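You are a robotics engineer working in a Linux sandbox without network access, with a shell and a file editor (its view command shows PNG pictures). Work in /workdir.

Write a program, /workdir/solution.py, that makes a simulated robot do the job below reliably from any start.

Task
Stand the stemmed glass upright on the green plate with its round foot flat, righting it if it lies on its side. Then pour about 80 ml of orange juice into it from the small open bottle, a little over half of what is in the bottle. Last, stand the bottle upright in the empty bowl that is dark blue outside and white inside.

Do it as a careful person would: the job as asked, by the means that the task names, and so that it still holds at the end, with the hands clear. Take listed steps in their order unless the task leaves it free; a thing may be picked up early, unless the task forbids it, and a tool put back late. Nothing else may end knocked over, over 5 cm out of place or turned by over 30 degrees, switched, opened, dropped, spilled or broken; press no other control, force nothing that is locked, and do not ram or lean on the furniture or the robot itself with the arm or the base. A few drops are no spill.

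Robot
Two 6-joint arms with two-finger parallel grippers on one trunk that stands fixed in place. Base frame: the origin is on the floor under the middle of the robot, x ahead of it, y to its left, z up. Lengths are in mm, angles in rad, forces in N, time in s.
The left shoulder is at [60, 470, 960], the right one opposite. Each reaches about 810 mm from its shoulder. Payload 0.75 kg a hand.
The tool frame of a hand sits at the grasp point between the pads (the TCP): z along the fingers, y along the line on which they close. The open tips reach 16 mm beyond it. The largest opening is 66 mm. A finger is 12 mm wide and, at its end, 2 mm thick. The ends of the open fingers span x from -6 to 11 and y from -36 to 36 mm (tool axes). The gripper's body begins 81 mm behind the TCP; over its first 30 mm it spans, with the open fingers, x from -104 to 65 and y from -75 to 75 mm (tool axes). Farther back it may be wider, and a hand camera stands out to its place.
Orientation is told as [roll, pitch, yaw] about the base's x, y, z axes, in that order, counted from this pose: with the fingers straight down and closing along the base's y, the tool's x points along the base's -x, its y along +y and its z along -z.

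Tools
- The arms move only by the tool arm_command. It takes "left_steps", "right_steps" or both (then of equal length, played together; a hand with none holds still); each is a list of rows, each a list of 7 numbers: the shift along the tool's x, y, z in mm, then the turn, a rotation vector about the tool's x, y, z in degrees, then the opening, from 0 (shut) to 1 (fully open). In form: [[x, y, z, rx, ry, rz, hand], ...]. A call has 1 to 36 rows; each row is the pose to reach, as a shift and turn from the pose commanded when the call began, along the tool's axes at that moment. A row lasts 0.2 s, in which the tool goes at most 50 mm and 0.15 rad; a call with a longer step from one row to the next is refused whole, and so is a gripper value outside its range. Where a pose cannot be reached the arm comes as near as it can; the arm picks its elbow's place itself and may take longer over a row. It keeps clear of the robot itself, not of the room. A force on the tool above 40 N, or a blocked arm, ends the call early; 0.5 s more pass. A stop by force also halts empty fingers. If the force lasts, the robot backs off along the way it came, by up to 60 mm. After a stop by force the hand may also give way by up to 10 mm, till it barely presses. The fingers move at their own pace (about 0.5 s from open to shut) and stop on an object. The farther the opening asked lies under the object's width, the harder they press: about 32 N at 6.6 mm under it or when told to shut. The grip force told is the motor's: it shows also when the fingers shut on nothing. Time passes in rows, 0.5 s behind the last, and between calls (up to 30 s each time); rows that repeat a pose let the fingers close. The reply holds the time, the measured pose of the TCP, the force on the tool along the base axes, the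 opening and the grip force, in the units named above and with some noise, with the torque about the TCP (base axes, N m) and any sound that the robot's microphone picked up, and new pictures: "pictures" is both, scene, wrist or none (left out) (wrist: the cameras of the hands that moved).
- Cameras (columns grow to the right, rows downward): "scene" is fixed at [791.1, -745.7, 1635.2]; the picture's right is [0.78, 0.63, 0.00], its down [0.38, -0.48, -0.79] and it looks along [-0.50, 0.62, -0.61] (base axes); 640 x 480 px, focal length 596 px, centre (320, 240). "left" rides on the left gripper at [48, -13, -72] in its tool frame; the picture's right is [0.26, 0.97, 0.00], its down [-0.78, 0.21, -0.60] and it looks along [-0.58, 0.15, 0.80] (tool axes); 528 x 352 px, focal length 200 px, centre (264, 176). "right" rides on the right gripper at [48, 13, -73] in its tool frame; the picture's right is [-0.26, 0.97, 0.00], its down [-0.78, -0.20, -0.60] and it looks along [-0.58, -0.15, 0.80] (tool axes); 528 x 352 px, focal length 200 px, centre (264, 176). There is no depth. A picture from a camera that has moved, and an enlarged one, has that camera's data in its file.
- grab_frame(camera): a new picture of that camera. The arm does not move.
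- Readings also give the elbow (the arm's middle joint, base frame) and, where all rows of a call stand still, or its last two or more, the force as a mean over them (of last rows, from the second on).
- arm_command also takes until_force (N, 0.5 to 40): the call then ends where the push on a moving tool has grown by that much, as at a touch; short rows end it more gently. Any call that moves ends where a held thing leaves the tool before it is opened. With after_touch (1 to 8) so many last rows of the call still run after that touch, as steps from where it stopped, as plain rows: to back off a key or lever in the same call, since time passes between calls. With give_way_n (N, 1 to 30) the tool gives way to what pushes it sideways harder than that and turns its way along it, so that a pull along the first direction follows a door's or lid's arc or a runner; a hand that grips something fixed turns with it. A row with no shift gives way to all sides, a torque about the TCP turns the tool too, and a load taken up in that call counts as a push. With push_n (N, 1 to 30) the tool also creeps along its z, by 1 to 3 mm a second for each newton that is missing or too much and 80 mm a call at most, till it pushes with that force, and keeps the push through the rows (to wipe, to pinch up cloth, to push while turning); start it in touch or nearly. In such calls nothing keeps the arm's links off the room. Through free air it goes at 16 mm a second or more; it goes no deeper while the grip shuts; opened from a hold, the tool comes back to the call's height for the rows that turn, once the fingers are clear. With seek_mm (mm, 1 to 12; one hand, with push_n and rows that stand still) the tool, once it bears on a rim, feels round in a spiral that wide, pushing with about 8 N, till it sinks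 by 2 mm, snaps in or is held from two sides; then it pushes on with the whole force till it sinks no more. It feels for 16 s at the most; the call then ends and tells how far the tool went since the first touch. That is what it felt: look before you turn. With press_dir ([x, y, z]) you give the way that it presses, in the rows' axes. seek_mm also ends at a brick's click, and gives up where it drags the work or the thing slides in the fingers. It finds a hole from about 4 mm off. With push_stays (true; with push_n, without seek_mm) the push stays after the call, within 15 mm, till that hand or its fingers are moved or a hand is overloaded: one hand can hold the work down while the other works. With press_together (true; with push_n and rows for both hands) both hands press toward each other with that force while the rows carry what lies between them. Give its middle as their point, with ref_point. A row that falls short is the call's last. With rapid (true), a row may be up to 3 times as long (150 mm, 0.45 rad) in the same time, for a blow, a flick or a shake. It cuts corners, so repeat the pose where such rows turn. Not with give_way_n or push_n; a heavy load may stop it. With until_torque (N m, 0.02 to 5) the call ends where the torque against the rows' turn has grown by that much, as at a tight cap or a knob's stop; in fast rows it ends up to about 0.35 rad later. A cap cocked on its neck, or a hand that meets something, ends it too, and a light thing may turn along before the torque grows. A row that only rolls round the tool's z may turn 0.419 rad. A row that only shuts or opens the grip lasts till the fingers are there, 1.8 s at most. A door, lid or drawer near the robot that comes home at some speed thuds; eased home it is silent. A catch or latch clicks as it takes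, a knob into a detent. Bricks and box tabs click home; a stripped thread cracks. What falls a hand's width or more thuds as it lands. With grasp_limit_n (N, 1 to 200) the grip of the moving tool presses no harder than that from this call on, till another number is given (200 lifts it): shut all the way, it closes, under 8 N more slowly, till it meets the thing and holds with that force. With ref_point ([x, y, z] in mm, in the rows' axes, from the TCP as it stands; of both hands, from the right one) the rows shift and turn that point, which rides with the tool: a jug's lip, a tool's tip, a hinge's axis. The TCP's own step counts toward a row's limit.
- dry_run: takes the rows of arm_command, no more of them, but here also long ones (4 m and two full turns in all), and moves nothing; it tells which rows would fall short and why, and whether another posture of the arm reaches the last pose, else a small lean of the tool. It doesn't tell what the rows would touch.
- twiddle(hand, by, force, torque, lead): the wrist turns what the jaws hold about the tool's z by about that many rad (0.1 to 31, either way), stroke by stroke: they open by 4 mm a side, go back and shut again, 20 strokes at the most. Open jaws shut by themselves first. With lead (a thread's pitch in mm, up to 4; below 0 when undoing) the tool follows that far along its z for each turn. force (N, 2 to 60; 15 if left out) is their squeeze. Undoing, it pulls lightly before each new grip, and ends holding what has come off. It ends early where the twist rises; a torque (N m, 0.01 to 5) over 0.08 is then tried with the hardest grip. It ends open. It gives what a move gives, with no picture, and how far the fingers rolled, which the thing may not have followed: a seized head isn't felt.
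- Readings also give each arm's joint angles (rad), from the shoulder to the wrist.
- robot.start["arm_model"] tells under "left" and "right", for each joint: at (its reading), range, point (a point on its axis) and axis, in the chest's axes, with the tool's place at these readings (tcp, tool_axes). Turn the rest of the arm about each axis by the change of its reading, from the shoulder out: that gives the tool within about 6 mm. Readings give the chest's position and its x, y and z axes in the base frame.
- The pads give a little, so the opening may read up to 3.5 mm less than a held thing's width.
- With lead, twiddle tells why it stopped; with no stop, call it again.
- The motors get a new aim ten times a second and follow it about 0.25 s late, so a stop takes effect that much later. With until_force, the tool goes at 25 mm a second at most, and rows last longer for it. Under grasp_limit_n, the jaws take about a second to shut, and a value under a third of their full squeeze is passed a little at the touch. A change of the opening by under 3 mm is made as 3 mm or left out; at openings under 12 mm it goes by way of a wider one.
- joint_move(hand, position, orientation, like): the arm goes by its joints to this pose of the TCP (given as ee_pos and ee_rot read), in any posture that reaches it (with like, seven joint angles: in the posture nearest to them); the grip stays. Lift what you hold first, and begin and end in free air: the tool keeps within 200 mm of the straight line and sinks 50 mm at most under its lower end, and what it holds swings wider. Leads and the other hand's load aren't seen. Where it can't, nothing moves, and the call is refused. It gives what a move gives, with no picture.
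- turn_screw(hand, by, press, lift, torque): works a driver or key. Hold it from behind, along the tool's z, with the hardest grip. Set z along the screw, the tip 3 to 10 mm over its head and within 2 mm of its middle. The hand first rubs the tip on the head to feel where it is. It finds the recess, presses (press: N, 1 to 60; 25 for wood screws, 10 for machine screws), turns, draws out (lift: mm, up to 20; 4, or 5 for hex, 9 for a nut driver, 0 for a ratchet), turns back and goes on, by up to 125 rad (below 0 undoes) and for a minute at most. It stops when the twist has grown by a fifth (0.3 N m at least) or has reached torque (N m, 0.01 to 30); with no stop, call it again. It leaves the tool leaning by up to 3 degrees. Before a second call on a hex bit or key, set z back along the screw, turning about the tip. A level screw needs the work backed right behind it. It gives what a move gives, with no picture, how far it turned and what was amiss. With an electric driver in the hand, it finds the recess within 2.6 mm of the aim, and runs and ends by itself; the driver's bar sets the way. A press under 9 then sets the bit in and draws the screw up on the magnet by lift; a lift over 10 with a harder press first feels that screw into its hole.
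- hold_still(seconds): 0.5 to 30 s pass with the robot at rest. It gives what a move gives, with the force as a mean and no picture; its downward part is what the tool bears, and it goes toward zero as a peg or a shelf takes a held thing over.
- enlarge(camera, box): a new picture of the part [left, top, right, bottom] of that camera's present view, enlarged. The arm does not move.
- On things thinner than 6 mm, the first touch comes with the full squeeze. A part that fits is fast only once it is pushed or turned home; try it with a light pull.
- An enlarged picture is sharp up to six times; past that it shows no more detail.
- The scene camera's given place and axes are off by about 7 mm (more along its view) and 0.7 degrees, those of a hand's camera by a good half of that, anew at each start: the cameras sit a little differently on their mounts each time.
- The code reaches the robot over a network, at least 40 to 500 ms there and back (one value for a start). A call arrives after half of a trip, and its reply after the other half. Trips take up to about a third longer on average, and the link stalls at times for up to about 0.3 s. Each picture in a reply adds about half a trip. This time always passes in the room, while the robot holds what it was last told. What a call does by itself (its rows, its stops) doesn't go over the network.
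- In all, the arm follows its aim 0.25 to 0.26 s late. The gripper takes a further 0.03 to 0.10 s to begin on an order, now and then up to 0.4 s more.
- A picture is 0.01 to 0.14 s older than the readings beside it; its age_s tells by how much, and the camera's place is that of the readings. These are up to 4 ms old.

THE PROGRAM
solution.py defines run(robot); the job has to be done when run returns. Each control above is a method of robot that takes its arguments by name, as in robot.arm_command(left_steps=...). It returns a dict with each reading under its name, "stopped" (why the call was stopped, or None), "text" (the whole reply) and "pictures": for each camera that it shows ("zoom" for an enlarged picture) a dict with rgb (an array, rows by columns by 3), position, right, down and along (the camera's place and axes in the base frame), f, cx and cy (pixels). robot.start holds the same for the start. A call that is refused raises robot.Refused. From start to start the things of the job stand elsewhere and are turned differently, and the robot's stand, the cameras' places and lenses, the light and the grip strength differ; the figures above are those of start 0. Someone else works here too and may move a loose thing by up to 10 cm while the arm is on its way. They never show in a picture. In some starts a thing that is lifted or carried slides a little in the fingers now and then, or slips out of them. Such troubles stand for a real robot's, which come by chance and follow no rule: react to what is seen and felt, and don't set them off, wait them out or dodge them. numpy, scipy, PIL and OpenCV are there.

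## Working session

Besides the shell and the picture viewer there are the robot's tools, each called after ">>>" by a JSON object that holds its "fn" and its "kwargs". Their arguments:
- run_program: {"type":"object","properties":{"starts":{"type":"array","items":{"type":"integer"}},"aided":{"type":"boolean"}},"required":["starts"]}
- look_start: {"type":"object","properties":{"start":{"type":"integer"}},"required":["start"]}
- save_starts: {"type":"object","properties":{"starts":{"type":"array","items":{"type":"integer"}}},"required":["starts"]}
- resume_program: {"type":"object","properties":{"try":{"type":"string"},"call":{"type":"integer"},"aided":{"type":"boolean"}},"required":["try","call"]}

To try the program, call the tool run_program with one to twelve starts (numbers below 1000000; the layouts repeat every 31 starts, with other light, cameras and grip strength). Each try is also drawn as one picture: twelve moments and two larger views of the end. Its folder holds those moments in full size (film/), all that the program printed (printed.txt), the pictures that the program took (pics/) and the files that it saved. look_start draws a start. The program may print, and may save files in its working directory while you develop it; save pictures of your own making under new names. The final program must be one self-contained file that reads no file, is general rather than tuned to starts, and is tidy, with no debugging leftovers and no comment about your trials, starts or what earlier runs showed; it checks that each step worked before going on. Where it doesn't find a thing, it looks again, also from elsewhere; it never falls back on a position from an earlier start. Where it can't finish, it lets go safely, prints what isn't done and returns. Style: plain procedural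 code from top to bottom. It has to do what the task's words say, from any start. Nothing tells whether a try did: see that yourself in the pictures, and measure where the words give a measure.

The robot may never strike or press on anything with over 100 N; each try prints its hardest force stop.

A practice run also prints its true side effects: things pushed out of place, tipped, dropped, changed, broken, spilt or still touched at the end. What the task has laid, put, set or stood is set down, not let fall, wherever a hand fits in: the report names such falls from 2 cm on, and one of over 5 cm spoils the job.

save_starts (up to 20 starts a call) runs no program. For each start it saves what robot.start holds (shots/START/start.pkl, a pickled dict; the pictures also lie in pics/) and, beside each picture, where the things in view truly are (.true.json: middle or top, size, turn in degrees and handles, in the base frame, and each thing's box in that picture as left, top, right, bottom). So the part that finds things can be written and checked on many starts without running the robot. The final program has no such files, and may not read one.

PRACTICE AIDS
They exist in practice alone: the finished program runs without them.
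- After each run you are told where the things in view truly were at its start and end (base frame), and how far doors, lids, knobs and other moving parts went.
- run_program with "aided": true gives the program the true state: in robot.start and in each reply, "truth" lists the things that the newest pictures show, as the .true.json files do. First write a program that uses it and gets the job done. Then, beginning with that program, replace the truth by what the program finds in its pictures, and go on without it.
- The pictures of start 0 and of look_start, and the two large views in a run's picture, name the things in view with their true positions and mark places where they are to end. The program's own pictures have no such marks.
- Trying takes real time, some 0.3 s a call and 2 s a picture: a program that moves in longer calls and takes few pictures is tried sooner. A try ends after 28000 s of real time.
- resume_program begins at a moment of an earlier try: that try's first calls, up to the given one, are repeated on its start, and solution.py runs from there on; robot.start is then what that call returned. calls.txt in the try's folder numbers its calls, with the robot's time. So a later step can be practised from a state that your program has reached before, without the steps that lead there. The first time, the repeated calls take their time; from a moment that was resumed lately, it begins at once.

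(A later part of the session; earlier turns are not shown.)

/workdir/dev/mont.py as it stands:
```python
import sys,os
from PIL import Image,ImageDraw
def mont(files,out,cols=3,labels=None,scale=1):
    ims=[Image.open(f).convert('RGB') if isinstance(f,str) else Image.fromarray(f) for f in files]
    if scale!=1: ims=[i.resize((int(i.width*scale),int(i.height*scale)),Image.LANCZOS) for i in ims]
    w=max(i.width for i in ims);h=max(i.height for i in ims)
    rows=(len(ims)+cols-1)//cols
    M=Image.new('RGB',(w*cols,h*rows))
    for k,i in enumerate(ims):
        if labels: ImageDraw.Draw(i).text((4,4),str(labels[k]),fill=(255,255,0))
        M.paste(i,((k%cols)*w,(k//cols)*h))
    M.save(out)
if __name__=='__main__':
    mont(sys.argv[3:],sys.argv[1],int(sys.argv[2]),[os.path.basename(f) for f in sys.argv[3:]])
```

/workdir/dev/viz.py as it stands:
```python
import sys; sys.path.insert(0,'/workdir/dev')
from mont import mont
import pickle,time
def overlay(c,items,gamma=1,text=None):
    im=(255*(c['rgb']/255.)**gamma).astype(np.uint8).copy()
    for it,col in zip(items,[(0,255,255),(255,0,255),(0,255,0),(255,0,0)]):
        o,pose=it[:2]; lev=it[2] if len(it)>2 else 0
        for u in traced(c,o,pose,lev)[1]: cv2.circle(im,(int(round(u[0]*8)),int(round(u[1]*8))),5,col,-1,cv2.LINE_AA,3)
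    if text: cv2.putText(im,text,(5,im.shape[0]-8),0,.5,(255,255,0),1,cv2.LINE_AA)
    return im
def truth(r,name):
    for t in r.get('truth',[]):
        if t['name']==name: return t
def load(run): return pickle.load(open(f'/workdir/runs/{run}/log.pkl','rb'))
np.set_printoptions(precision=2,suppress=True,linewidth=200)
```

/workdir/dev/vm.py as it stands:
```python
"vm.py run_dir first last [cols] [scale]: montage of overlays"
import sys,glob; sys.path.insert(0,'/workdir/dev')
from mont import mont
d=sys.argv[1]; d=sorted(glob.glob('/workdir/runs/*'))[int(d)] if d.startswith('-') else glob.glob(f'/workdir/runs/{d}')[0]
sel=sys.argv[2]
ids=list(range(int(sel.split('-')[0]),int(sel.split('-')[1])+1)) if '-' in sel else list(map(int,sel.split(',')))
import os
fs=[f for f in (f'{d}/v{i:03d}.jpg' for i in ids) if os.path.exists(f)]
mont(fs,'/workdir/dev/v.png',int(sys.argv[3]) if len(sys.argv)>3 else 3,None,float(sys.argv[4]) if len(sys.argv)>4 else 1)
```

```bash
cd /workdir && cat dev/tail.py && cat dev/lg.py && cat build.sh && ./build.sh dev/tail.py
```

```text
# ======================================================= DEV TAIL
import pickle, time, traceback, sys
np.set_printoptions(precision=1, suppress=True, linewidth=220)
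_D = SimpleNamespace(log=[], out=None, n=0, truth={}, depth=0, t=0.0, rig=None, calls=0)
def note(*a):
    _print(*a, file=_D.out); _D.out.flush()
def _caller(skip=('follow','take_reply','look','call','wrapped','glide','travel','<lambda>','<listcomp>','search_glass','search_bottle','see_thing','look_at','find_dish','find','survey','see_dish','bottle_standing')):
    f = sys._getframe(1); names=[]
    while f and f.f_code.co_name != 'run':
        if f.f_code.co_name not in skip and not f.f_code.co_name.startswith('_'): names.append(f.f_code.co_name)
        f = f.f_back
    return '<'.join(names[:2])
class _Proxy:
    def __init__(s, robot):
        s._r = robot; s.start = robot.start; s.Refused = robot.Refused; s.calls=0
        _D.log.append(('start', {}, robot.start)); s._truth(robot.start)
    def _truth(s, r):
        for t in r.get('truth') or []: _D.truth[t['name']] = t
    def __getattr__(s, name):
        def call(**kw):
            try: r = getattr(s._r, name)(**kw)
            except s._r.Refused as e:
                note('REFUSED', name, e); raise
            s.calls += 1; _D.calls = s.calls
            _D.log.append((_caller(), dict(kw, _name=name), r)); s._truth(r)
            _D.t = r.get('time', _D.t)
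            if name == 'hold_still' and kw['seconds'] == 3 and _D.truth: _tipped()
            return r
        return call
_take_reply = take_reply
def take_reply(rig, hand, reply, aim):
    _D.rig = rig
    p, R = hand_pose(reply, hand)
    note('#%d %.1f %s %s at' % (rig.robot.calls, reply['time'], _caller(), hand[0]), p, 'err', p - aim[0], np.degrees(turn_of(R @ aim[1].T)), 'F', np.array(reply[hand + '_contact_force']).round(),
         'w', reply[hand + '_grip_width'], reply[hand + '_gripper_force'], 'q4,5 %.2f %.2f' % tuple(reply[hand + '_joint angles'][4:6]), reply['stopped'] or '',
         ' | '.join(l for l in reply['text'].split('\n') if not l.startswith(('left_', 'right_', 'time', 'chest')) and 'joints allow' not in l))
    _take_reply(rig, hand, reply, aim)
def _draw(c, items, text):
    im = c['rgb'].copy()
    for (o, pose, lev), col in zip(items, [(0, 255, 255), (255, 0, 255)]):
        for u in traced(c, o, pose, lev)[1]: cv2.circle(im, (int(round(u[0] * 8)), int(round(u[1] * 8))), 7, col, -1, cv2.LINE_AA, 3)
    _D.n += 1
    cv2.putText(im, '%d %s' % (_D.n, text), (5, im.shape[0] - 8), 0, .5, (255, 255, 0), 1, cv2.LINE_AA)
    cv2.imwrite('v%03d.jpg' % _D.n, im[..., ::-1], [1, 88])
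def _off(outline, pose):
    name, h = {'gl': ('coupe glass', 77), 'bo': ('juice bottle', 64), 'pl': ('side plate', 10)}[outline.__name__[:2]]
    if outline.__name__.startswith('bowl'): name, h = 'cereal bowl', 34
    t = _D.truth.get(name)
    return '' if t is None else 'off %s' % (pose[0] + pose[1][:, 2] * h - t['centre']).round()
def _say(tag, picture, outline, pose, level, match, t0, args):
    z = pose[1][:, 2]
    _draw(picture, [(outline, pose, level)], '%s %s %.2f' % (_caller(), outline.__name__[:-8], match))
    note('   v%d %s %s %s' % (_D.n, _caller(), tag, outline.__name__[:-8]), pose[0], 'tilt %.1f az %.0f yaw %.1f level %.1f m %.2f (%.1fs)' % (angle(z, UP), azimuth_of(z), azimuth_of(pose[1][:, 0]) % 90, level, match, time.process_time() - t0), _off(outline, pose))
    _D.log.append(('fit', dict(truth=dict(_D.truth), call=_D.calls, v=_D.n, tag=tag, who=_caller(), outline=outline.__name__, picture=picture, args=args), dict(pose=pose, level=level, match=match)))
def _wrap(fn, outline):
    def wrapped(picture, *a, **k):
        t0 = time.process_time(); r = fn(picture, *a, **k)
        _say('search', picture, outline, *r, t0, a)
        return r
    return wrapped
search_glass, search_bottle = _wrap(search_glass, glass_outline), _wrap(search_bottle, bottle_outline)
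GLASS.search, BOTTLE.search = search_glass, search_bottle
_find_dish = find_dish
def find_dish(picture, dish, *a, **k):
    t0 = time.process_time(); r = _find_dish(picture, dish, *a, **k)
    def outline(*_): return ring(*dish.rim, 120)
    outline.__name__ = dish.name + '_outline'
    if r is None:
        _draw(picture, [], 'no dish'); note('   v%d %s no %s' % (_D.n, _caller(), dish.name))
        _D.log.append(('fit', dict(v=_D.n, tag='dish', who=_caller(), outline=outline.__name__, picture=picture, args=a), None))
    else: _say('dish', picture, outline, r, 0, 0, t0, a)
    return r
def _tipped():
    rig = _D.rig
    _draw(look(rig, 'scene', rig.place['plate'] + UP * 150, 130), [], 'tipped')
    b, g = _D.truth.get('juice bottle'), _D.truth.get('coupe glass')
    note('   TIPPED v%d read %.1f true %s' % (_D.n, roll(rig), b.get('tilt')), 'mouth-glass', (np.array(b['centre']) + 64 * held_pose(rig)[1][:, 2] - g['centre'] - UP * 77) @ yawed(azimuth_of(rig.aim['right'][1][:, 2])))
_measure_juice = measure_juice
def _held(rig):
    return 'tcp in thing %s dip %.1f' % (-rig.held[0] @ rig.held[1], angle(rig.held[1][:, 2], UP) - 90)
def measure_juice(rig, **k):
    _measure_juice(rig, **k)
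    note('   POURED %.1f level %.1f full %.1f' % (poured(rig), rig.level, rig.full), _held(rig))
def _t(name):
    t = _D.truth.get(name) or {}
    return '%s tilt %s' % (t.get('centre'), t.get('tilt'))
def _peek(rig, tag, name):
    _draw(look(rig, 'scene', np.array(_D.truth[name]['centre']), 130), [], tag)
    note('   %s v%d' % (tag, _D.n), name, _t(name), 'plate', _t('side plate'), 'bowl', _t('cereal bowl'))
_set_grip = set_grip
def set_grip(rig, hand, opening):
    name = 'coupe glass' if rig.step == 0 else 'juice bottle'
    if _D.truth: _peek(rig, 'OPEN', name)
    _set_grip(rig, hand, opening)
    if _D.truth: _peek(rig, 'SHUT', name)
_touch_down = touch_down
def touch_down(rig, hand, height):
    name = 'coupe glass' if rig.thing is GLASS else 'juice bottle'
    if _D.truth: _peek(rig, 'ABOVE', name)
    _touch_down(rig, hand, height)
    if _D.truth: _peek(rig, 'DOWN', name)
    note('   touch %.1f' % (hand_pose(rig.reading, hand)[0][2] - height), 'aim', rig.aim[hand][0] - hand_pose(rig.reading, hand)[0])
def _final_level(rig):
    t = _D.truth['juice bottle']; c = np.array(t['centre']); pic = look(rig, 'scene', c, 80); c = np.array(_D.truth['juice bottle']['centre'])
    g = [((c - UP * 64, yawed(t['yaw'])), l) for l in (22, 28, 34, 40)]
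    p, l, m = search_bottle(pic, g, offsets_within(40, 3, range(-30, 31, 6)), 3, (20, 20, 20, 3, FIXED if t.get('tilt', 0) < 2 else 3, 3, 5))
    note('   FINAL level %.1f -> %.1f ml (own %.1f) m %.2f' % (l, (rig.full - l) * ML_PER_MM, poured(rig), m), _t('juice bottle'), _t('cereal bowl'))
_stand_in = stand_in
def stand_in(rig, dish, lean=0.0):
    note('   HELD', rig.thing.name, _held(rig), 'lean %.1f' % np.degrees(lean))
    _stand_in(rig, dish, lean)
TRIES = 3
_print = print
def print(*a, **k):
    _print(*a, **k)
    if 'file' not in k: note('!!', *a)
_run = run
def run(robot):
    _D.out = open('dbg.txt', 'w')
    try:
        _run(_Proxy(robot))
        if _D.truth and _D.rig.tipped: _final_level(_D.rig)
    except Exception:
        note(traceback.format_exc()); print(traceback.format_exc().strip().split('\n')[-1])
    pickle.dump(_D.log, open('log.pkl', 'wb'))
    _D.out.close()
"lg.py run [from_call] [to_call] [-m]: compact log (fits, notes; -m adds moves)"
import sys,re,glob
d=glob.glob(f'/workdir/runs/{sys.argv[1]}')[0]; a=[x for x in sys.argv[2:] if not x.startswith('-')]
lo=int(a[0]) if a else 0; hi=int(a[1]) if len(a)>1 else 10**9; mv='-m' in sys.argv; n=0
for l in open(d+'/dbg.txt'):
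    l=l.rstrip(); m=re.match(r'#(\d+)',l)
    if m: n=int(m.group(1))
    if not lo<=n<=hi: continue
    if m and not mv: continue
    if ' dish ' in l and '-d' not in sys.argv: continue
    if 'touch_down' in l and '-t' not in sys.argv: continue
    l=re.sub(r'stops so far.*','',l); l=re.sub(r'\(\d+\.\ds\) ','',l); l=re.sub(r'(\d)\.(?=[\s\]])',r'\1',l); l=re.sub(r'\[\s+','[',l); l=re.sub(r'\s+',' ',l); l=l.replace('search ','').replace('np.float64','')
    l=re.sub(r'<\w+','',l); l=re.sub(r'(\.\d\d)\d+',r'\1',l)
    if m: l=re.sub(r'\] \[[^\]]*\] F','] F',l); l=re.sub(r'^(#\d+) [\d.]+',r'\1',l); l=re.sub(r'w ([\d.]+) [\d.]+',r'w\1',l)
    print(l[:170])
#!/bin/bash
# usage: build.sh [extra dev files...]
cd /workdir; cat src/*.py "$@" > solution.py; python -c "import ast;ast.parse(open('solution.py').read())"; wc -l solution.py
1313 solution.py
```

>>> {"fn": "run_program", "kwargs": {"starts": [1,2,4], "aided": true}}

```text
start 1: the program ran to its end; ended at 315 s after 198 calls; force stops 0; side effects: none; picture: runs/021_start1/film.png
truly, at the start (base frame, mm): coupe glass middle [474.0, -345.0, 957.0], turned -126.0 degrees; side plate middle [448.0, -182.0, 910.0], turned -172.0 degrees; juice bottle middle [452.0, 269.0, 964.0], turned 9.0 degrees; cereal bowl middle [456.0, 80.0, 934.0], turned 72.0 degrees; lid middle [480.0, -480.0, 1007.0], turned -90.0 degrees; tea tin middle [480.0, -480.0, 956.0], turned -90.0 degrees; bottle cap middle [570.0, 290.0, 908.0], turned -90.0 degrees
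truly, at the end (base frame, mm): coupe glass middle [449.0, -182.0, 983.0], turned -157.0 degrees; side plate middle [448.0, -182.0, 910.0], turned -172.0 degrees; juice bottle middle [456.0, 79.0, 972.0], turned -44.0 degrees; cereal bowl middle [456.0, 80.0, 934.0], turned 72.0 degrees; lid middle [480.0, -480.0, 1007.0], turned -90.0 degrees; tea tin middle [480.0, -480.0, 956.0], turned -90.0 degrees; bottle cap middle [570.0, 290.0, 908.0], turned -90.0 degrees
truly, parts that move: spray rocker turns from 12 (shut) to 0 (open) degrees: 0 at the start, 0 to 0 on the way, 0 at the end; spray head slides from 0 (shut) to 150 (open) mm: -0 at the start, -0 to -0 on the way, -0 at the end; toaster browning dial turns from 0 (shut) to 250 (open) degrees: 100 at the start, 100 to 100 on the way, 100 at the end
Done: the glass stands on the plate with about 81 ml in it, the bottle in the bowl.

start 2: the program ran to its end; ended at 276 s after 192 calls; force stops 0; side effects: none; picture: runs/021_start2/film.png
truly, at the start (base frame, mm): coupe glass middle [517.0, -382.0, 948.0], turned -160.0 degrees; side plate middle [548.0, -180.0, 910.0], turned 72.0 degrees; juice bottle middle [460.0, 274.0, 964.0], turned -48.0 degrees; cereal bowl middle [565.0, 60.0, 934.0], turned -90.0 degrees; lid middle [530.0, -530.0, 1007.0], turned -90.0 degrees; tea tin middle [530.0, -530.0, 956.0], turned -90.0 degrees
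truly, at the end (base frame, mm): coupe glass middle [550.0, -177.0, 983.0], turned -162.0 degrees; side plate middle [548.0, -180.0, 910.0], turned 72.0 degrees; juice bottle middle [459.0, 271.0, 964.0], turned -49.0 degrees; cereal bowl middle [565.0, 60.0, 934.0], turned -90.0 degrees; lid middle [530.0, -530.0, 1007.0], turned -90.0 degrees
truly, parts that move: spray rocker turns from 12 (shut) to 0 (open) degrees: 0 at the start, 0 to 0 on the way, 0 at the end; pause button slides from 3 (shut) to 0 (open) mm: -0 at the start, -0 to -0 on the way, -0 at the end; spray head slides from 0 (shut) to 150 (open) mm: -0 at the start, -0 to -0 on the way, -0 at the end; strainer knob slides from 0 (shut) to 4 (open) mm: 0 at the start, 0 to 0 on the way, 0 at the end; top drawer slides from 0 (shut) to 475 (open) mm: 0 at the start, 0 to 0 on the way, 0 at the end
While pouring the juice: the fingers did not get in line with the bottle.
While pouring the juice: the bottle is not seen in the hand.
While pouring the juice: the bottle is not seen in the hand.
Not done: pouring the juice, standing the bottle in the bowl. About 0 ml are poured.

start 4: the program ran to its end; ended at 366 s after 238 calls; force stops 0; side effects: none; picture: runs/021_start4/film.png
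truly, at the start (base frame, mm): coupe glass middle [486.0, -342.0, 957.0], turned -58.0 degrees; side plate middle [501.0, -182.0, 910.0], turned 48.0 degrees; juice bottle middle [379.0, 214.0, 964.0], turned -155.0 degrees; cereal bowl middle [515.0, 110.0, 934.0], turned -90.0 degrees; lid middle [480.0, -480.0, 1007.0], turned -90.0 degrees; tea tin middle [480.0, -480.0, 956.0], turned -90.0 degrees; bottle cap middle [570.0, 290.0, 908.0], turned -90.0 degrees
truly, at the end (base frame, mm): coupe glass middle [505.0, -185.0, 983.0], turned -138.0 degrees; side plate middle [501.0, -182.0, 910.0], turned 48.0 degrees; juice bottle middle [518.0, 110.0, 972.0], turned -125.0 degrees; cereal bowl middle [515.0, 110.0, 934.0], turned -90.0 degrees; lid middle [480.0, -480.0, 1007.0], turned -90.0 degrees; tea tin middle [480.0, -480.0, 956.0], turned -90.0 degrees; bottle cap middle [570.0, 290.0, 908.0], turned -90.0 degrees
truly, parts that move: spray rocker turns from 12 (shut) to 0 (open) degrees: 0 at the start, 0 to 0 on the way, 0 at the end; spray head slides from 0 (shut) to 150 (open) mm: -0 at the start, -0 to -0 on the way, -0 at the end; strainer knob slides from 0 (shut) to 4 (open) mm: 0 at the start, 0 to 0 on the way, 0 at the end
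Done: the glass stands on the plate with about 86 ml in it, the bottle in the bowl.
```

```bash
cd /workdir && python dev/lg.py 021_start1; echo ------; python dev/lg.py 021_start4
```

```text
 v3 seek_glass glass [492.1 -421.4 929.7] tilt 77.4 az 92 yaw 0.2 level 0.0 m 0.51 off [16 -1 -11]
 v4 pick_glass glass [472.3 -416.2 936.8] tilt 75.8 az 90 yaw 89.9 level 0.0 m 0.46 off [-2 3 -1]
 v5 take glass [473.1 -417.5 937.2] tilt 75.7 az 90 yaw 89.9 level 0.0 m 0.37 off [-1 2 -1]
 v6 take glass [474 -419.1 937.5] tilt 75.2 az 90 yaw 86.8 level 0.0 m 0.31 off [0 0 0]
 OPEN v7 coupe glass [474.0, -345.0, 957.0] tilt 77 plate [448.0, -182.0, 910.0] tilt 0 bowl [456.0, 80.0, 934.0] tilt 0
 SHUT v8 coupe glass [474.0, -345.0, 957.0] tilt 76 plate [448.0, -182.0, 910.0] tilt 0 bowl [456.0, 80.0, 934.0] tilt 0
 v9 stand_glass glass [464 -193.4 971.1] tilt 4.5 az 50 yaw 35.3 level 0.0 m 0.33 off [12 -8 -0]
 HELD glass tcp in thing [-0.4 -0 65.1] dip 13.5 lean 0.0
 v11 steer glass [464.4 -190.5 977.2] tilt 1.5 az 158 yaw 35.5 level 0.0 m 0.31 off [12 -9 -1]
 v13 steer glass [455.1 -184.3 936.8] tilt 0.3 az -147 yaw 35.3 level 0.0 m 0.26 off [10 -4 2]
 v15 steer glass [456.7 -187.9 914.1] tilt 0.1 az -104 yaw 35.3 level 0.0 m 0.26 off [10 -5 2]
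 ABOVE v16 coupe glass [447.0, -183.0, 989.0] tilt 0 plate [448.0, -182.0, 910.0] tilt 0 bowl [456.0, 80.0, 934.0] tilt 0
 DOWN v17 coupe glass [449.0, -182.0, 983.0] tilt 0 plate [448.0, -182.0, 910.0] tilt 0 bowl [456.0, 80.0, 934.0] tilt 0
 touch 1.7 aim [-0.7 -0.3 -3.2]
 v19 glass_on_plate glass [460.4 -190.9 906.7] tilt 0.1 az 66 yaw 89.9 level 0.0 m 0.36 off [11 -9 1]
 v20 seek_bottle bottle [461.4 268.8 887.2] tilt 1.7 az -167 yaw 10.4 level 69.8 m 0.87 off [8 -1 -13]
 v21 pick_bottle bottle [462.2 265.3 909.9] tilt 4.5 az -158 yaw 5.3 level 70.8 m 0.73 off [5 -6 10]
 v22 take bottle [459 261.5 909.4] tilt 6.0 az -154 yaw 5.4 level 69.8 m 0.64 off [1 -10 9]
 v23 take bottle [456.7 260.7 906.3] tilt 4.5 az -152 yaw 4.5 level 69.8 m 0.64 off [0 -11 6]
 OPEN v24 juice bottle [452.0, 269.0, 964.0] tilt 0 plate [448.0, -182.0, 910.0] tilt 0 bowl [456.0, 80.0, 934.0] tilt 0
 SHUT v25 juice bottle [452.0, 269.0, 964.0] tilt 0 plate [448.0, -182.0, 910.0] tilt 0 bowl [456.0, 80.0, 934.0] tilt 0
 v26 hand_over bottle [341 112.1 1022.8] tilt 7.9 az -64 yaw 52.8 level 69.8 m 1.09 off [13 -3 -5]
 v27 take bottle [338.1 108.9 1022.8] tilt 6.9 az -57 yaw 52.5 level 69.8 m 0.99 off [10 -5 -5]
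 v28 take bottle [335 107.6 1023.6] tilt 6.4 az -45 yaw 52.8 level 69.8 m 1.02 off [9 -4 -5]
 OPEN v29 juice bottle [331.0, 107.0, 1092.0] tilt 7 plate [448.0, -182.0, 910.0] tilt 0 bowl [456.0, 80.0, 934.0] tilt 0
 SHUT v30 juice bottle [331.0, 107.0, 1092.0] tilt 6 plate [448.0, -182.0, 910.0] tilt 0 bowl [456.0, 80.0, 934.0] tilt 0
 v32 glass_on_plate glass [465.2 -192.9 905.4] tilt 0.4 az -55 yaw 0.0 level 0.0 m 0.35 off [17 -11 -1]
 v33 measure_juice bottle [385 -119.4 1135.3] tilt 6.4 az 53 yaw 47.3 level 69.8 m 0.74 off [6 -6 -5]
 POURED 0.0 level 69.8 full 69.8 tcp in thing [3.9 0 36.3] dip -3.7
 v35 steer bottle [393.6 -123.4 1141.7] tilt 6.4 az 47 yaw 36.6 level 69.8 m 0.76 off [15 -10 1]
 v37 steer bottle [389.3 -120 1108.1] tilt 1.9 az -152 yaw 44.8 level 69.8 m 0.69 off [17 -7 2]
 v39 steer bottle [385.9 -127.4 1061.7] tilt 2.3 az 25 yaw 47.2 level 69.8 m 0.69 off [18 -10 1]
 TIPPED v40 read 74.6 true 73 mouth-glass [-3.3 12.3 56.1]
 v41 measure_juice bottle [375.6 -125 1054.5] tilt 1.5 az 27 yaw 47.2 level 68.8 m 0.82 off [8 -5 -1]
 POURED 1.9 level 68.8 full 69.8 tcp in thing [3.5 0 33.3] dip -2.6
 v43 steer bottle [386.7 -128 1057.2] tilt 0.4 az -42 yaw 47.7 level 68.8 m 0.65 off [18 -9 2]
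 TIPPED v44 read 82.5 true 81 mouth-glass [-3.5 9.8 43.4]
 v45 measure_juice bottle [375.6 -126 1052.2] tilt 3.4 az 28 yaw 47.4 level 50.2 m 0.95 off [10 -5 -2]
 POURED 37.7 level 50.2 full 69.8 tcp in thing [3.3 0 34.6] dip -4.3
 v47 steer bottle [387.9 -129.1 1054 ] tilt 0.9 az 133 yaw 47.7 level 50.2 m 0.74 off [18 -9 0]
 TIPPED v48 read 88.5 true 87 mouth-glass [-1 8.6 32.8]
 v49 measure_juice bottle [376.5 -125.8 1052.3] tilt 3.2 az 32 yaw 47.8 level 30.9 m 0.98 off [10 -5 -2]
 POURED 74.8 level 30.9 full 69.8 tcp in thing [3.1 0 34.6] dip -4.2
 v51 steer bottle [388 -128.9 1054.2] tilt 0.7 az 154 yaw 46.9 level 30.9 m 0.67 off [17 -10 0]
 TIPPED v52 read 89.1 true 88 mouth-glass [-0.5 8.6 32.1]
 v53 measure_juice bottle [376.4 -125.3 1052.7] tilt 2.8 az 28 yaw 47.9 level 27.5 m 0.96 off [9 -5 -1]
 POURED 81.3 level 27.5 full 69.8 tcp in thing [3 0 34.3] dip -3.9
 v55 take bottle [336 107 1034.1] tilt 2.2 az -54 yaw 51.3 level 27.5 m 0.52 off [6 -2 7]
 v56 take bottle [334.1 107.7 1032.3] tilt 2.2 az -54 yaw 51.3 level 27.5 m 0.52 off [6 -2 5]
 OPEN v57 juice bottle [330.0, 108.0, 1091.0] tilt 7 plate [448.0, -182.0, 910.0] tilt 0 bowl [456.0, 80.0, 934.0] tilt 0
 SHUT v58 juice bottle [333.0, 110.0, 1089.0] tilt 6 plate [448.0, -182.0, 910.0] tilt 0 bowl [456.0, 80.0, 934.0] tilt 0
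 HELD bottle tcp in thing [-0.6 0 81.5] dip 52.3 lean 0.0
 v60 steer bottle [460.1 84.4 1009.9] tilt 1.7 az -42 yaw 44.8 level 27.5 m 0.86 off [-3 -3 4]
 v62 steer bottle [459.3 88.1 981.2] tilt 0.8 az -30 yaw 47.4 level 27.5 m 0.81 off [1 3 0]
 v64 steer bottle [454.2 84.6 940 ] tilt 0.6 az -28 yaw 47.9 level 27.5 m 0.81 off [-0 2 -1]
 ABOVE v65 juice bottle [456.0, 82.0, 984.0] tilt 5 plate [448.0, -182.0, 910.0] tilt 0 bowl [456.0, 80.0, 934.0] tilt 0
 DOWN v66 juice bottle [457.0, 81.0, 974.0] tilt 5 plate [448.0, -182.0, 910.0] tilt 0 bowl [456.0, 80.0, 934.0] tilt 0
 touch 1.1 aim [-0.4 -0.8 -1.9]
 v68 stand_bottle bottle [459.3 87.7 908 ] tilt 1.5 az -38 yaw 45.0 level 20.7 m 0.65 off [5 8 -0]
!! Done: the glass stands on the plate with about 81 ml in it, the bottle in the bowl.
 v69 bottle [467.2 78.8 895 ] tilt 1.2 az -162 yaw 45.7 level 27.7 m 0.39 off [10 -1 -13]
 FINAL level 27.7 -> 80.9 ml (own 81.3) m 0.39 [456.0, 79.0, 972.0] tilt 0 [456.0, 80.0, 934.0] tilt 0
------
 v3 seek_glass glass [477.6 -425.5 921.7] tilt 77.5 az 89 yaw 89.7 level 0.0 m 0.55 off [-8 -8 -19]
 v4 pick_glass glass [483.9 -421.2 942.2] tilt 78.5 az 88 yaw 10.4 level 0.0 m 0.45 off [0 -4 0]
 v5 take glass [484.3 -418.9 942.5] tilt 78.5 az 88 yaw 10.0 level 0.0 m 0.34 off [0 -2 1]
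 v6 take glass [484.6 -417.1 942.9] tilt 78.6 az 89 yaw 10.1 level 0.0 m 0.29 off [1 0 1]
 OPEN v7 coupe glass [486.0, -342.0, 957.0] tilt 76 plate [501.0, -182.0, 910.0] tilt 0 bowl [515.0, 110.0, 934.0] tilt 0
 SHUT v8 coupe glass [485.0, -342.0, 957.0] tilt 76 plate [501.0, -182.0, 910.0] tilt 0 bowl [515.0, 110.0, 934.0] tilt 0
 v9 stand_glass glass [511.8 -193.4 968.6] tilt 3.2 az 4 yaw 32.8 level 0.0 m 0.29 off [7 -3 -0]
 HELD glass tcp in thing [2.6 0 63.7] dip 15.4 lean 0.0
 v11 steer glass [511.8 -193.8 971 ] tilt 1.0 az -97 yaw 32.8 level 0.0 m 0.28 off [6 -2 -1]
 v13 steer glass [506 -180.8 930.7] tilt 2.3 az -68 yaw 34.4 level 0.0 m 0.25 off [6 -4 -3]
 v15 steer glass [502.5 -179.3 919.5] tilt 2.4 az 106 yaw 35.5 level 0.0 m 0.25 off [3 3 2]
 ABOVE v16 coupe glass [503.0, -185.0, 990.0] tilt 0 plate [501.0, -182.0, 910.0] tilt 0 bowl [515.0, 110.0, 934.0] tilt 0
 DOWN v17 coupe glass [505.0, -186.0, 983.0] tilt 0 plate [501.0, -182.0, 910.0] tilt 0 bowl [515.0, 110.0, 934.0] tilt 0
 touch 1.8 aim [-0.2 -0.8 -1.3]
 v19 glass_on_plate glass [509.5 -186.7 906.8] tilt 0.5 az 54 yaw 90.0 level 0.0 m 0.27 off [5 -1 1]
 v20 seek_bottle bottle [378.1 196.5 884.3] tilt 0.1 az 21 yaw 25.8 level 70.2 m 0.90 off [-1 -17 -16]
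 v21 pick_bottle bottle [384.7 219.9 898.3] tilt 2.9 az -131 yaw 26.6 level 69.4 m 0.76 off [4 3 -2]
 v22 take bottle [382.2 217.3 897.4] tilt 3.1 az -153 yaw 21.5 level 70.2 m 0.76 off [0 2 -3]
 v23 take bottle [381.7 215.5 896.6] tilt 3.0 az -137 yaw 19.0 level 70.2 m 0.72 off [0 -1 -4]
 OPEN v24 juice bottle [379.0, 214.0, 964.0] tilt 0 plate [501.0, -182.0, 910.0] tilt 0 bowl [515.0, 110.0, 934.0] tilt 0
 SHUT v25 juice bottle [380.0, 214.0, 964.0] tilt 0 plate [501.0, -182.0, 910.0] tilt 0 bowl [515.0, 110.0, 934.0] tilt 0
 v26 hand_over bottle [319.1 118.8 1046.4] tilt 2.9 az -87 yaw 51.2 level 70.2 m 1.09 off [-9 13 3]
 v27 take bottle [320.6 116 1046.4] tilt 2.5 az -83 yaw 51.5 level 70.2 m 0.92 off [-7 11 3]
 v28 take bottle [319.6 111.7 1047.8] tilt 1.8 az 24 yaw 53.8 level 70.2 m 0.78 off [-7 11 5]
 OPEN v29 juice bottle [328.0, 102.0, 1107.0] tilt 4 plate [501.0, -182.0, 910.0] tilt 0 bowl [515.0, 110.0, 934.0] tilt 0
 SHUT v30 juice bottle [328.0, 102.0, 1107.0] tilt 3 plate [501.0, -182.0, 910.0] tilt 0 bowl [515.0, 110.0, 934.0] tilt 0
 v32 glass_on_plate glass [513.1 -190.7 904 ] tilt 0.6 az -162 yaw 90.0 level 0.0 m 0.26 off [7 -6 -2]
 v33 measure_juice bottle [434.6 -109.4 1128.7] tilt 2.7 az 32 yaw 44.8 level 70.2 m 0.81 off [-3 6 -3]
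 POURED 0.0 level 70.2 full 70.2 tcp in thing [6.2 0 38.8] dip -1.4
 v35 steer bottle [444.8 -117.1 1133.4] tilt 3.2 az 46 yaw 37.7 level 70.2 m 0.76 off [7 -0 1]
 v37 steer bottle [436.9 -114.3 1104.9] tilt 2.0 az 29 yaw 39.1 level 70.2 m 0.70 off [9 1 1]
 v39 steer bottle [437.7 -117.1 1061.7] tilt 0.2 az 69 yaw 36.9 level 70.2 m 0.65 off [9 -1 1]
 TIPPED v40 read 74.0 true 73 mouth-glass [-4 13.4 57.7]
 v41 measure_juice bottle [428 -107 1051.9] tilt 1.4 az -146 yaw 44.7 level 53.0 m 0.78 off [-4 8 -4]
 POURED 33.0 level 53.0 full 70.2 tcp in thing [6 0 39] dip -1.9
 v43 steer bottle [443.7 -127.7 1070.4] tilt 2.9 az 32 yaw 37.6 level 53.0 m 0.61 off [15 -10 14]
 v45 steer bottle [443.9 -123.4 1054.4] tilt 2.4 az -147 yaw 36.9 level 53.0 m 0.53 off [20 -21 8]
 v47 steer bottle [431.5 -102.8 1071.3] tilt 1.5 az 16 yaw 37.3 level 53.0 m 0.53 off [16 -9 13]
 v49 steer bottle [440.7 -120.2 1054.7] tilt 1.3 az -148 yaw 35.4 level 53.0 m 0.58 off [17 -14 11]
 TIPPED v50 read 79.8 true 79 mouth-glass [2.1 25.4 33.5]
 v51 measure_juice bottle [419.5 -94.5 1038.6] tilt 1.5 az -165 yaw 47.2 level 57.1 m 0.89 off [-4 10 -1]
 POURED 33.0 level 53.0 full 70.2 tcp in thing [5.6 0 36.8] dip -3.9
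 v53 steer bottle [432.1 -106.2 1042.9] tilt 1.3 az 15 yaw 37.7 level 53.0 m 0.63 off [12 -1 3]
 v55 steer bottle [425.6 -103.3 1071.3] tilt 0.3 az 56 yaw 38.5 level 53.0 m 0.57 off [4 12 8]
 v57 steer bottle [435.3 -119.5 1059.3] tilt 1.6 az -147 yaw 36.8 level 53.0 m 0.57 off [4 8 7]
 TIPPED v58 read 85.3 true 85 mouth-glass [-7.9 3.3 32.7]
 v59 measure_juice bottle [429.8 -116.2 1042.3] tilt 3.2 az -150 yaw 44.9 level 41.8 m 0.97 off [-3 10 -5]
 POURED 54.5 level 41.8 full 70.2 tcp in thing [5.7 0 40.4] dip -3.1
 v61 steer bottle [456.1 -149 1032.9] tilt 2.0 az -167 yaw 35.6 level 41.8 m 0.66 off [24 -21 -14]
 v63 steer bottle [435.4 -108 1065.6] tilt 2.7 az 37 yaw 35.5 level 41.8 m 0.60 off [24 -13 -10]
 TIPPED v64 read 89.0 true 88 mouth-glass [12.4 37.6 62.4]
 v65 measure_juice bottle [412.1 -81.9 1083.6] tilt 2.8 az -119 yaw 49.0 level 25.3 m 0.95 off [-3 8 -1]
 POURED 86.2 level 25.3 full 70.2 tcp in thing [5.8 0 35.8] dip -2.6
 v67 take bottle [338 105.8 1043.2] tilt 1.4 az -73 yaw 50.5 level 25.3 m 0.55 off [8 -1 1]
 v68 take bottle [338.1 105.3 1039.8] tilt 1.4 az -73 yaw 50.5 level 25.3 m 0.47 off [9 -1 -1]
 OPEN v69 juice bottle [329.0, 105.0, 1104.0] tilt 2 plate [501.0, -182.0, 910.0] tilt 0 bowl [515.0, 110.0, 934.0] tilt 0
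 SHUT v70 juice bottle [330.0, 106.0, 1103.0] tilt 4 plate [501.0, -182.0, 910.0] tilt 0 bowl [515.0, 110.0, 934.0] tilt 0
 HELD bottle tcp in thing [0.9 0 78.2] dip 52.2 lean 0.0
 v72 steer bottle [503.6 104.6 1024.3] tilt 1.4 az -27 yaw 52.3 level 25.3 m 0.94 off [7 -7 4]
 v74 steer bottle [530 113.8 981.3] tilt 0.7 az -68 yaw 51.6 level 25.3 m 0.91 off [10 -4 1]
 v76 steer bottle [520.7 106.8 939.7] tilt 0.2 az 151 yaw 53.7 level 25.3 m 0.80 off [7 -6 5]
 v78 steer bottle [529.6 111.7 937.6] tilt 0.1 az 159 yaw 53.4 level 25.3 m 0.77 off [8 -4 3]
 ABOVE v79 juice bottle [519.0, 115.0, 978.0] tilt 4 plate [501.0, -182.0, 910.0] tilt 0 bowl [515.0, 110.0, 934.0] tilt 0
 DOWN v80 juice bottle [520.0, 114.0, 973.0] tilt 4 plate [501.0, -182.0, 910.0] tilt 0 bowl [515.0, 110.0, 934.0] tilt 0
 touch 3.0 aim [-2.2 0.2 -3.1]
 v82 stand_bottle bottle [534.2 114.9 908 ] tilt 0.7 az 138 yaw 56.7 level 18.3 m 0.73 off [16 5 -0]
!! Done: the glass stands on the plate with about 86 ml in it, the bottle in the bowl.
 v83 bottle [510.7 103.4 885.4] tilt 0.0 az 16 yaw 55.6 level 25.1 m 0.46 off [-7 -7 -23]
 FINAL level 25.1 -> 86.7 ml (own 86.2) m 0.46 [518.0, 110.0, 972.0] tilt 0 [515.0, 110.0, 934.0] tilt 0
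```

```bash
cd /workdir && python dev/lg.py 021_start2
```

```text
 v3 seek_glass glass [517.4 -442 937 ] tilt 84.6 az 92 yaw 10.5 level 0.0 m 0.62 off [-2 17 -4]
 v4 pick_glass glass [510.1 -450.7 928.9] tilt 78.8 az 91 yaw 36.8 level 0.0 m 0.36 off [-8 7 -4]
 v5 take glass [511.9 -452.9 932 ] tilt 79.6 az 90 yaw 38.5 level 0.0 m 0.37 off [-5 5 -2]
 v6 take glass [513 -457.4 932.8] tilt 79.5 az 89 yaw 38.1 level 0.0 m 0.38 off [-3 0 -1]
 OPEN v7 coupe glass [517.0, -382.0, 948.0] tilt 84 plate [548.0, -180.0, 910.0] tilt 0 bowl [565.0, 60.0, 934.0] tilt 0
 SHUT v8 coupe glass [516.0, -382.0, 948.0] tilt 84 plate [548.0, -180.0, 910.0] tilt 0 bowl [565.0, 60.0, 934.0] tilt 0
 v9 stand_glass glass [534.4 -149.7 960.1] tilt 4.5 az 93 yaw 31.0 level 0.0 m 0.19 off [0 6 -0]
 HELD glass tcp in thing [0.8 0 67.4] dip 16.3 lean 0.0
 v11 steer glass [533.5 -148.2 967.4] tilt 4.9 az 124 yaw 31.5 level 0.0 m 0.26 off [-1 7 1]
 v13 steer glass [546.8 -167.6 929.8] tilt 1.1 az -0 yaw 26.7 level 0.0 m 0.27 off [-2 10 2]
 v15 steer glass [546.4 -172.6 911.5] tilt 1.1 az -75 yaw 26.8 level 0.0 m 0.28 off [-1 8 0]
 ABOVE v16 coupe glass [547.0, -180.0, 987.0] tilt 1 plate [548.0, -180.0, 910.0] tilt 0 bowl [565.0, 60.0, 934.0] tilt 0
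 DOWN v17 coupe glass [549.0, -177.0, 983.0] tilt 0 plate [548.0, -180.0, 910.0] tilt 0 bowl [565.0, 60.0, 934.0] tilt 0
 touch -0.8 aim [0.6 1 0.4]
 v19 glass_on_plate glass [547.8 -168.7 906.7] tilt 0.2 az 3 yaw 90.0 level 0.0 m 0.41 off [-2 8 1]
 v20 seek_bottle bottle [462.3 283.1 903.7] tilt 0.3 az -122 yaw 40.1 level 71.4 m 0.77 off [2 9 4]
 v21 pick_bottle bottle [453.7 274.2 898.4] tilt 2.8 az -4 yaw 44.3 level 69.5 m 0.80 off [-3 -0 -2]
 v22 take bottle [456.4 271.9 895 ] tilt 3.8 az -3 yaw 41.2 level 71.4 m 0.71 off [1 -2 -5]
 v23 take bottle [455.8 272.7 898.4] tilt 3.3 az 7 yaw 41.2 level 71.4 m 0.70 off [-1 -1 -2]
 OPEN v24 juice bottle [460.0, 274.0, 964.0] tilt 0 plate [548.0, -180.0, 910.0] tilt 0 bowl [565.0, 60.0, 934.0] tilt 0
 SHUT v25 juice bottle [459.0, 273.0, 964.0] tilt 0 plate [548.0, -180.0, 910.0] tilt 0 bowl [565.0, 60.0, 934.0] tilt 0
 v26 hand_over bottle [372.7 88 1027.5] tilt 8.7 az -119 yaw 47.1 level 71.4 m 1.10 off [41 -18 -14]
 v27 take bottle [377.4 87.7 1035.9] tilt 4.7 az -110 yaw 49.1 level 71.4 m 0.85 off [49 -14 -5]
 v28 take bottle [360.7 82.5 1036.5] tilt 3.0 az -90 yaw 49.7 level 71.4 m 0.92 off [33 -18 -6]
 v29 take bottle [367.5 85.2 1035.6] tilt 2.6 az -33 yaw 48.9 level 71.4 m 0.94 off [42 -13 -7]
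 v30 take bottle [360 82.1 1035.9] tilt 3.0 az -94 yaw 50.0 level 71.4 m 0.97 off [32 -18 -6]
 v31 take bottle [367.4 85 1034.1] tilt 2.6 az -55 yaw 48.3 level 71.4 m 0.87 off [41 -14 -8]
!! While pouring the juice: the fingers did not get in line with the bottle.
 v32 hand_over bottle [371.6 89.2 1029.7] tilt 8.3 az -119 yaw 46.7 level 71.4 m 1.10 off [41 -18 -14]
 v33 take bottle [367.9 83.8 1035.2] tilt 6.0 az -117 yaw 49.9 level 71.4 m 0.84 off [39 -21 -8]
 v34 take bottle [366.8 87.6 1039.9] tilt 7.0 az -120 yaw 51.7 level 71.4 m 0.84 off [36 -17 -5]
 OPEN v35 juice bottle [327.0, 98.0, 1108.0] tilt 3 plate [548.0, -180.0, 910.0] tilt 0 bowl [565.0, 60.0, 934.0] tilt 0
 SHUT v36 juice bottle [327.0, 98.0, 1108.0] tilt 4 plate [548.0, -180.0, 910.0] tilt 0 bowl [565.0, 60.0, 934.0] tilt 0
 v38 glass_on_plate glass [552.9 -170.2 904.3] tilt 0.7 az 78 yaw 0.1 level 0.0 m 0.38 off [3 8 -2]
 v39 measure_juice bottle [480.2 -96.6 1129.9] tilt 2.9 az 49 yaw 41.3 level 71.4 m 0.53 off [14 -24 -1]
!! While pouring the juice: the bottle is not seen in the hand.
 v41 glass_on_plate glass [552.8 -171 904.6] tilt 0.8 az 78 yaw 0.0 level 0.0 m 0.37 off [3 7 -1]
 v42 measure_juice bottle [478.2 -97.4 1145.7] tilt 2.3 az 71 yaw 41.4 level 71.4 m 0.54 off [16 -21 -0]
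!! While pouring the juice: the bottle is not seen in the hand.
 v43 take bottle [326.3 101.9 1037.8] tilt 1.4 az -65 yaw 51.0 level 71.4 m 0.59 off [-0 4 -3]
 v44 take bottle [327.9 101.2 1037.7] tilt 1.4 az -65 yaw 51.0 level 71.4 m 0.60 off [2 3 -3]
 OPEN v45 juice bottle [327.0, 97.0, 1104.0] tilt 3 plate [548.0, -180.0, 910.0] tilt 0 bowl [565.0, 60.0, 934.0] tilt 0
 SHUT v46 juice bottle [327.0, 97.0, 1104.0] tilt 3 plate [548.0, -180.0, 910.0] tilt 0 bowl [565.0, 60.0, 934.0] tilt 0
 ABOVE v47 juice bottle [458.0, 274.0, 993.0] tilt 1 plate [548.0, -180.0, 910.0] tilt 0 bowl [565.0, 60.0, 934.0] tilt 0
 DOWN v48 juice bottle [459.0, 271.0, 964.0] tilt 0 plate [548.0, -180.0, 910.0] tilt 0 bowl [565.0, 60.0, 934.0] tilt 0
 touch -1.9 aim [-0.2 1.1 -4.1]
!! Not done: pouring the juice, standing the bottle in the bowl. About 0 ml are poured.
```

```bash
cd /workdir && python dev/lg.py 021_start2 55 125 -m
```

```text
#55 rest r at [233.7 -259 1166.7] err [3.7 1 -3.3] F [6 6 5] w65.7 q4,5 0.00 0.29
 v19 glass_on_plate glass [547.8 -168.7 906.7] tilt 0.2 az 3 yaw 90.0 level 0.0 m 0.41 off [-2 8 1]
#59 rest l at [232.6 296 1167.2] err [2.6 -4 -2.8] F [5 -7 8] w66.0 q4,5 0.00 1.42
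 v20 seek_bottle bottle [462.3 283.1 903.7] tilt 0.3 az -122 yaw 40.1 level 71.4 m 0.77 off [2 9 4]
#62 pick_bottle l at [415.4 331.8 1109.9] err [-4.3 0 -6.5] F [-12 2 -8] w66.0 q4,5 0.32 1.24
 v21 pick_bottle bottle [453.7 274.2 898.4] tilt 2.8 az -4 yaw 44.3 level 69.5 m 0.80 off [-3 -0 -2]
#65 take l at [424.5 313.4 1044.8] err [-0 2.2 -2.3] F [6 -0 6] w66.0 q4,5 0.43 0.90
#66 settle l at [425 312.1 1044.3] err [0.4 3.1 -5.1] F [7 -1 4] w66.0 q4,5 0.44 0.89
 v22 take bottle [456.4 271.9 895 ] tilt 3.8 az -3 yaw 41.2 level 71.4 m 0.71 off [1 -2 -5]
#69 take l at [442.1 294.1 1006 ] err [-3.3 1.3 -6.3] F [-12 4 -2] w66.0 q4,5 0.49 0.83
#70 settle l at [445.2 293 1010 ] err [-3.5 1.4 -8.5] F [-10 3 -4] w66.0 q4,5 0.50 0.82
 v23 take bottle [455.8 272.7 898.4] tilt 3.3 az 7 yaw 41.2 level 71.4 m 0.70 off [-1 -1 -2]
#73 settle l at [460.1 273.6 982.1] err [-3.3 1.7 -4.3] F [-7 3 2] w66.0 q4,5 0.52 0.72
#74 settle l at [460.4 272.5 978.2] err [-3.2 0.9 -4.4] F [-10 4 -0] w66.0 q4,5 0.53 0.71
 OPEN v24 juice bottle [460.0, 274.0, 964.0] tilt 0 plate [548.0, -180.0, 910.0] tilt 0 bowl [565.0, 60.0, 934.0] tilt 0
#76 set_grip l at [460.7 271.6 978.7] err [-2.9 0 -3.9] F [-4 1 2] w47.7 q4,5 0.53 0.71
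 SHUT v25 juice bottle [459.0, 273.0, 964.0] tilt 0 plate [548.0, -180.0, 910.0] tilt 0 bowl [565.0, 60.0, 934.0] tilt 0
#78 lift l at [466.7 270 1122.5] err [3.1 -1.6 -20.1] F [-4 1 -10] w47.7 q4,5 0.36 1.19
#79 hand_over l at [330.7 100.4 1117.6] err [0.2 0.8 -12.3] F [-6 10 -11] w47.7 q4,5 -0.23 1.05
#80 hand_over r at [247.1 -1 1070.9] err [-0.3 -1.8 -7 ] F [-1 -12 2] w65.7 q4,5 0.76 -0.73
 v26 hand_over bottle [372.7 88 1027.5] tilt 8.7 az -119 yaw 47.1 level 71.4 m 1.10 off [41 -18 -14]
#83 take r at [311.3 20.8 1044.8] err [-1.4 -0.5 -8.8] F [-5 -11 4] w65.7 q4,5 0.53 -0.92
#84 settle r at [312.9 22 1051.1] err [-1.1 0.2 -11.3] F [-3 -10 3] w65.7 q4,5 0.53 -0.92
 v27 take bottle [377.4 87.7 1035.9] tilt 4.7 az -110 yaw 49.1 level 71.4 m 0.85 off [49 -14 -5]
#87 take r at [344.2 49.8 1062.6] err [-2.2 -0.4 -7.3] F [-6 -12 -0] w65.7 q4,5 0.51 -0.69
#88 settle r at [345.9 51.9 1065.5] err [-2.6 1.4 -11.6] F [-7 -11 -2] w66.0 q4,5 0.50 -0.68
#89 settle r at [346.2 51.6 1067.9] err [-2.8 2.8 -13.6] F [-2 -4 0] w66.0 q4,5 0.50 -0.69
 v28 take bottle [360.7 82.5 1036.5] tilt 3.0 az -90 yaw 49.7 level 71.4 m 0.92 off [33 -18 -6]
#92 settle r at [336.4 46.1 1058.4] err [3.2 3 -25.3] F [8 15 -4] w65.7 q4,5 0.54 -0.71
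#93 settle r at [330 47.1 1068.9] err [2.6 4.3 -27 ] F [6 15 -4] w65.7 q4,5 0.55 -0.72
 v29 take bottle [367.5 85.2 1035.6] tilt 2.6 az -33 yaw 48.9 level 71.4 m 0.94 off [42 -13 -7]
#96 settle r at [335.3 46.6 1075 ] err [-1 1.2 -21.4] F [-4 -5 -6] w65.7 q4,5 0.52 -0.71
#97 settle r at [337.8 49 1080.3] err [-2 0.6 -10.7] F [-6 -11 -0] w65.7 q4,5 0.52 -0.70
#98 settle r at [339.9 49.3 1074.6] err [-0.9 0.4 -5.7] F [-1 -4 4] w65.7 q4,5 0.51 -0.70
 v30 take bottle [360 82.1 1035.9] tilt 3.0 az -94 yaw 50.0 level 71.4 m 0.97 off [32 -18 -6]
#101 settle r at [332.9 46.8 1062.8] err [2.7 1.4 -13.5] F [4 7 0] w65.7 q4,5 0.54 -0.71
#102 settle r at [330 47.3 1060.7] err [2.9 3.2 -22.8] F [6 12 -3] w65.7 q4,5 0.55 -0.71
#103 settle r at [329.5 46.5 1065.3] err [2.6 4.3 -27.5] F [5 12 -4] w65.7 q4,5 0.55 -0.72
 v31 take bottle [367.4 85 1034.1] tilt 2.6 az -55 yaw 48.3 level 71.4 m 0.87 off [41 -14 -8]
!! While pouring the juice: the fingers did not get in line with the bottle.
#107 withdraw r at [329 44.5 1072.6] err [2.1 2.3 -28.2] F [2 4 -10] w65.7 q4,5 0.56 -0.71
#108 withdraw r at [250.3 -43.5 1092.1] err [1.6 4.8 -16.6] F [5 14 -4] w65.7 q4,5 0.70 -0.84
#109 rest r at [232.9 -258.1 1167.1] err [2.9 1.9 -2.9] F [6 6 5] w65.7 q4,5 0.02 0.29
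#110 recover l at [329.5 97.9 1132.1] err [-1 -1.7 -17.9] F [-1 5 -11] w47.7 q4,5 -0.24 1.08
#111 rest l at [233.6 296.6 1165.7] err [3.6 -3.4 -4.3] F [5 -8 6] w47.7 q4,5 -0.01 1.42
#112 hand_over l at [329.2 103.3 1120.4] err [-1.3 3.7 -9.5] F [-7 12 -9] w47.7 q4,5 -0.23 1.06
#113 hand_over r at [246.2 1.8 1073 ] err [0.1 -2 -7.1] F [-0 -12 2] w65.7 q4,5 0.76 -0.73
 v32 hand_over bottle [371.6 89.2 1029.7] tilt 8.3 az -119 yaw 46.7 level 71.4 m 1.10 off [41 -18 -14]
#116 take r at [308.5 23 1046.8] err [-2.7 -0.1 -9.5] F [-5 -11 5] w65.7 q4,5 0.57 -0.91
#117 settle r at [312 23.7 1053.2] err [-1.9 0.5 -12.5] F [-4 -9 1] w65.7 q4,5 0.56 -0.91
 v33 take bottle [367.9 83.8 1035.2] tilt 6.0 az -117 yaw 49.9 level 71.4 m 0.84 off [39 -21 -8]
#120 take r at [334.8 44.6 1059.6] err [-1.9 -0.7 -8.3] F [-8 -13 1] w65.7 q4,5 0.47 -0.74
#121 settle r at [337.2 46.4 1066 ] err [-1.4 0.3 -10.2] F [-4 -12 2] w65.7 q4,5 0.47 -0.74
 v34 take bottle [366.8 87.6 1039.9] tilt 7.0 az -120 yaw 51.7 level 71.4 m 0.84 off [36 -17 -5]
#124 settle r at [364.2 82.1 1076.1] err [-1.7 -1.2 -9.5] F [-9 -14 0] w65.7 q4,5 0.49 -0.65
 OPEN v35 juice bottle [327.0, 98.0, 1108.0] tilt 3 plate [548.0, -180.0, 910.0] tilt 0 bowl [565.0, 60.0, 934.0] tilt 0
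```

```bash
cd /workdir && python dev/vm.py 021_start2 26,27,28,29,30,31,34,39,42 3 0.6
```

```text
(no output)
```

View /workdir/dev/v.png

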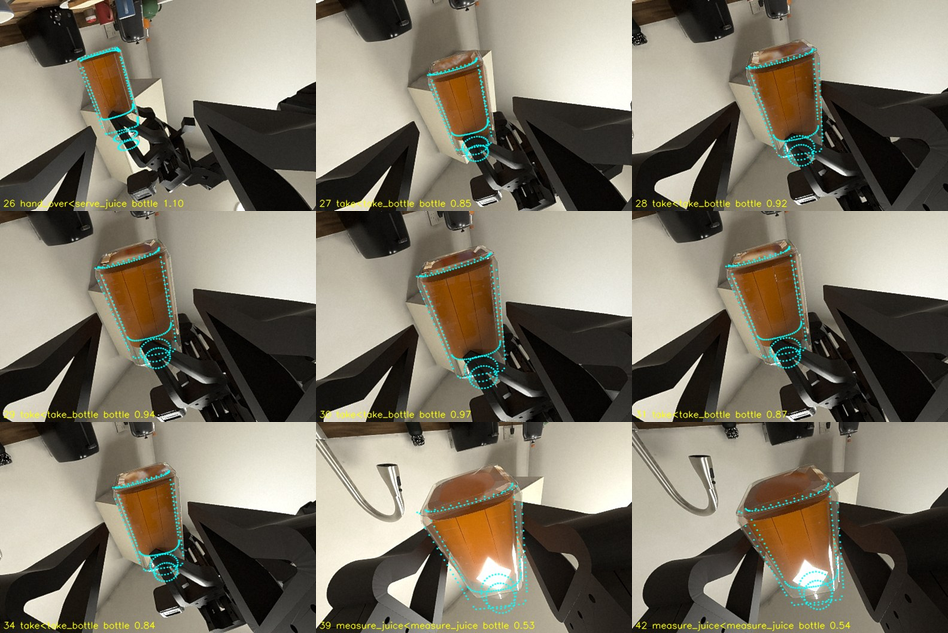

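```bash
cd /workdir && python dev/vm.py 021_start4 33,41,51,59,65,39,43,53,61 3 0.7 && cat dev/lib.py
```

```text
import sys,glob,pickle,time
sys.path.insert(0,'/workdir/dev')
exec(''.join(open(f).read() for f in sorted(glob.glob('/workdir/src/*.py'))))
exec(open('/workdir/dev/viz.py').read())
def fits(run): return [(m,r) for t,m,r in load(run) if t=='fit']
def show(items,cols=3,scale=1,out='/workdir/dev/v.png'): mont(items,out,cols,None,scale)
def desc(f): 
    p,l,m=f; z=p[1][:,2]
    return '%s tilt %.1f az %.0f yaw %.1f lev %.1f m %.2f'%(p[0].round(1),angle(z,UP),azimuth_of(z),azimuth_of(p[1][:,0])%90,l,m)
def magnified(pic,box,k,gamma=.7):
    x0,y0,x1,y1=box
    rgb=cv2.resize((255*(pic['rgb'][y0:y1,x0:x1]/255)**gamma).astype(np.uint8),None,fx=k,fy=k,interpolation=cv2.INTER_CUBIC)
    return dict(pic,rgb=rgb,f=pic['f']*k,cx=(pic['cx']-x0)*k,cy=(pic['cy']-y0)*k)
def around(pic,outline,pose,level,size=640,pad=12):
    u=traced(pic,outline,pose,level)[1]; H,W=pic['rgb'].shape[:2]
    lo=np.maximum(u.min(0)-pad,0).astype(int); hi=np.minimum(u.max(0)+pad,[W,H]).astype(int)
    return magnified(pic,(*lo,*hi),size/(hi-lo).max())
def over(pic,outline,pose,level=0,size=640,text=None):
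    c=around(pic,outline,pose,level,size); im=c['rgb'].copy()
    for u in traced(c,outline,pose,level)[1]: cv2.circle(im,(int(round(u[0]*8)),int(round(u[1]*8))),9,(0,255,255),-1,cv2.LINE_AA,3)
    if text: cv2.putText(im,text,(5,im.shape[0]-8),0,.5,(255,255,0),1,cv2.LINE_AA)
    return im
```

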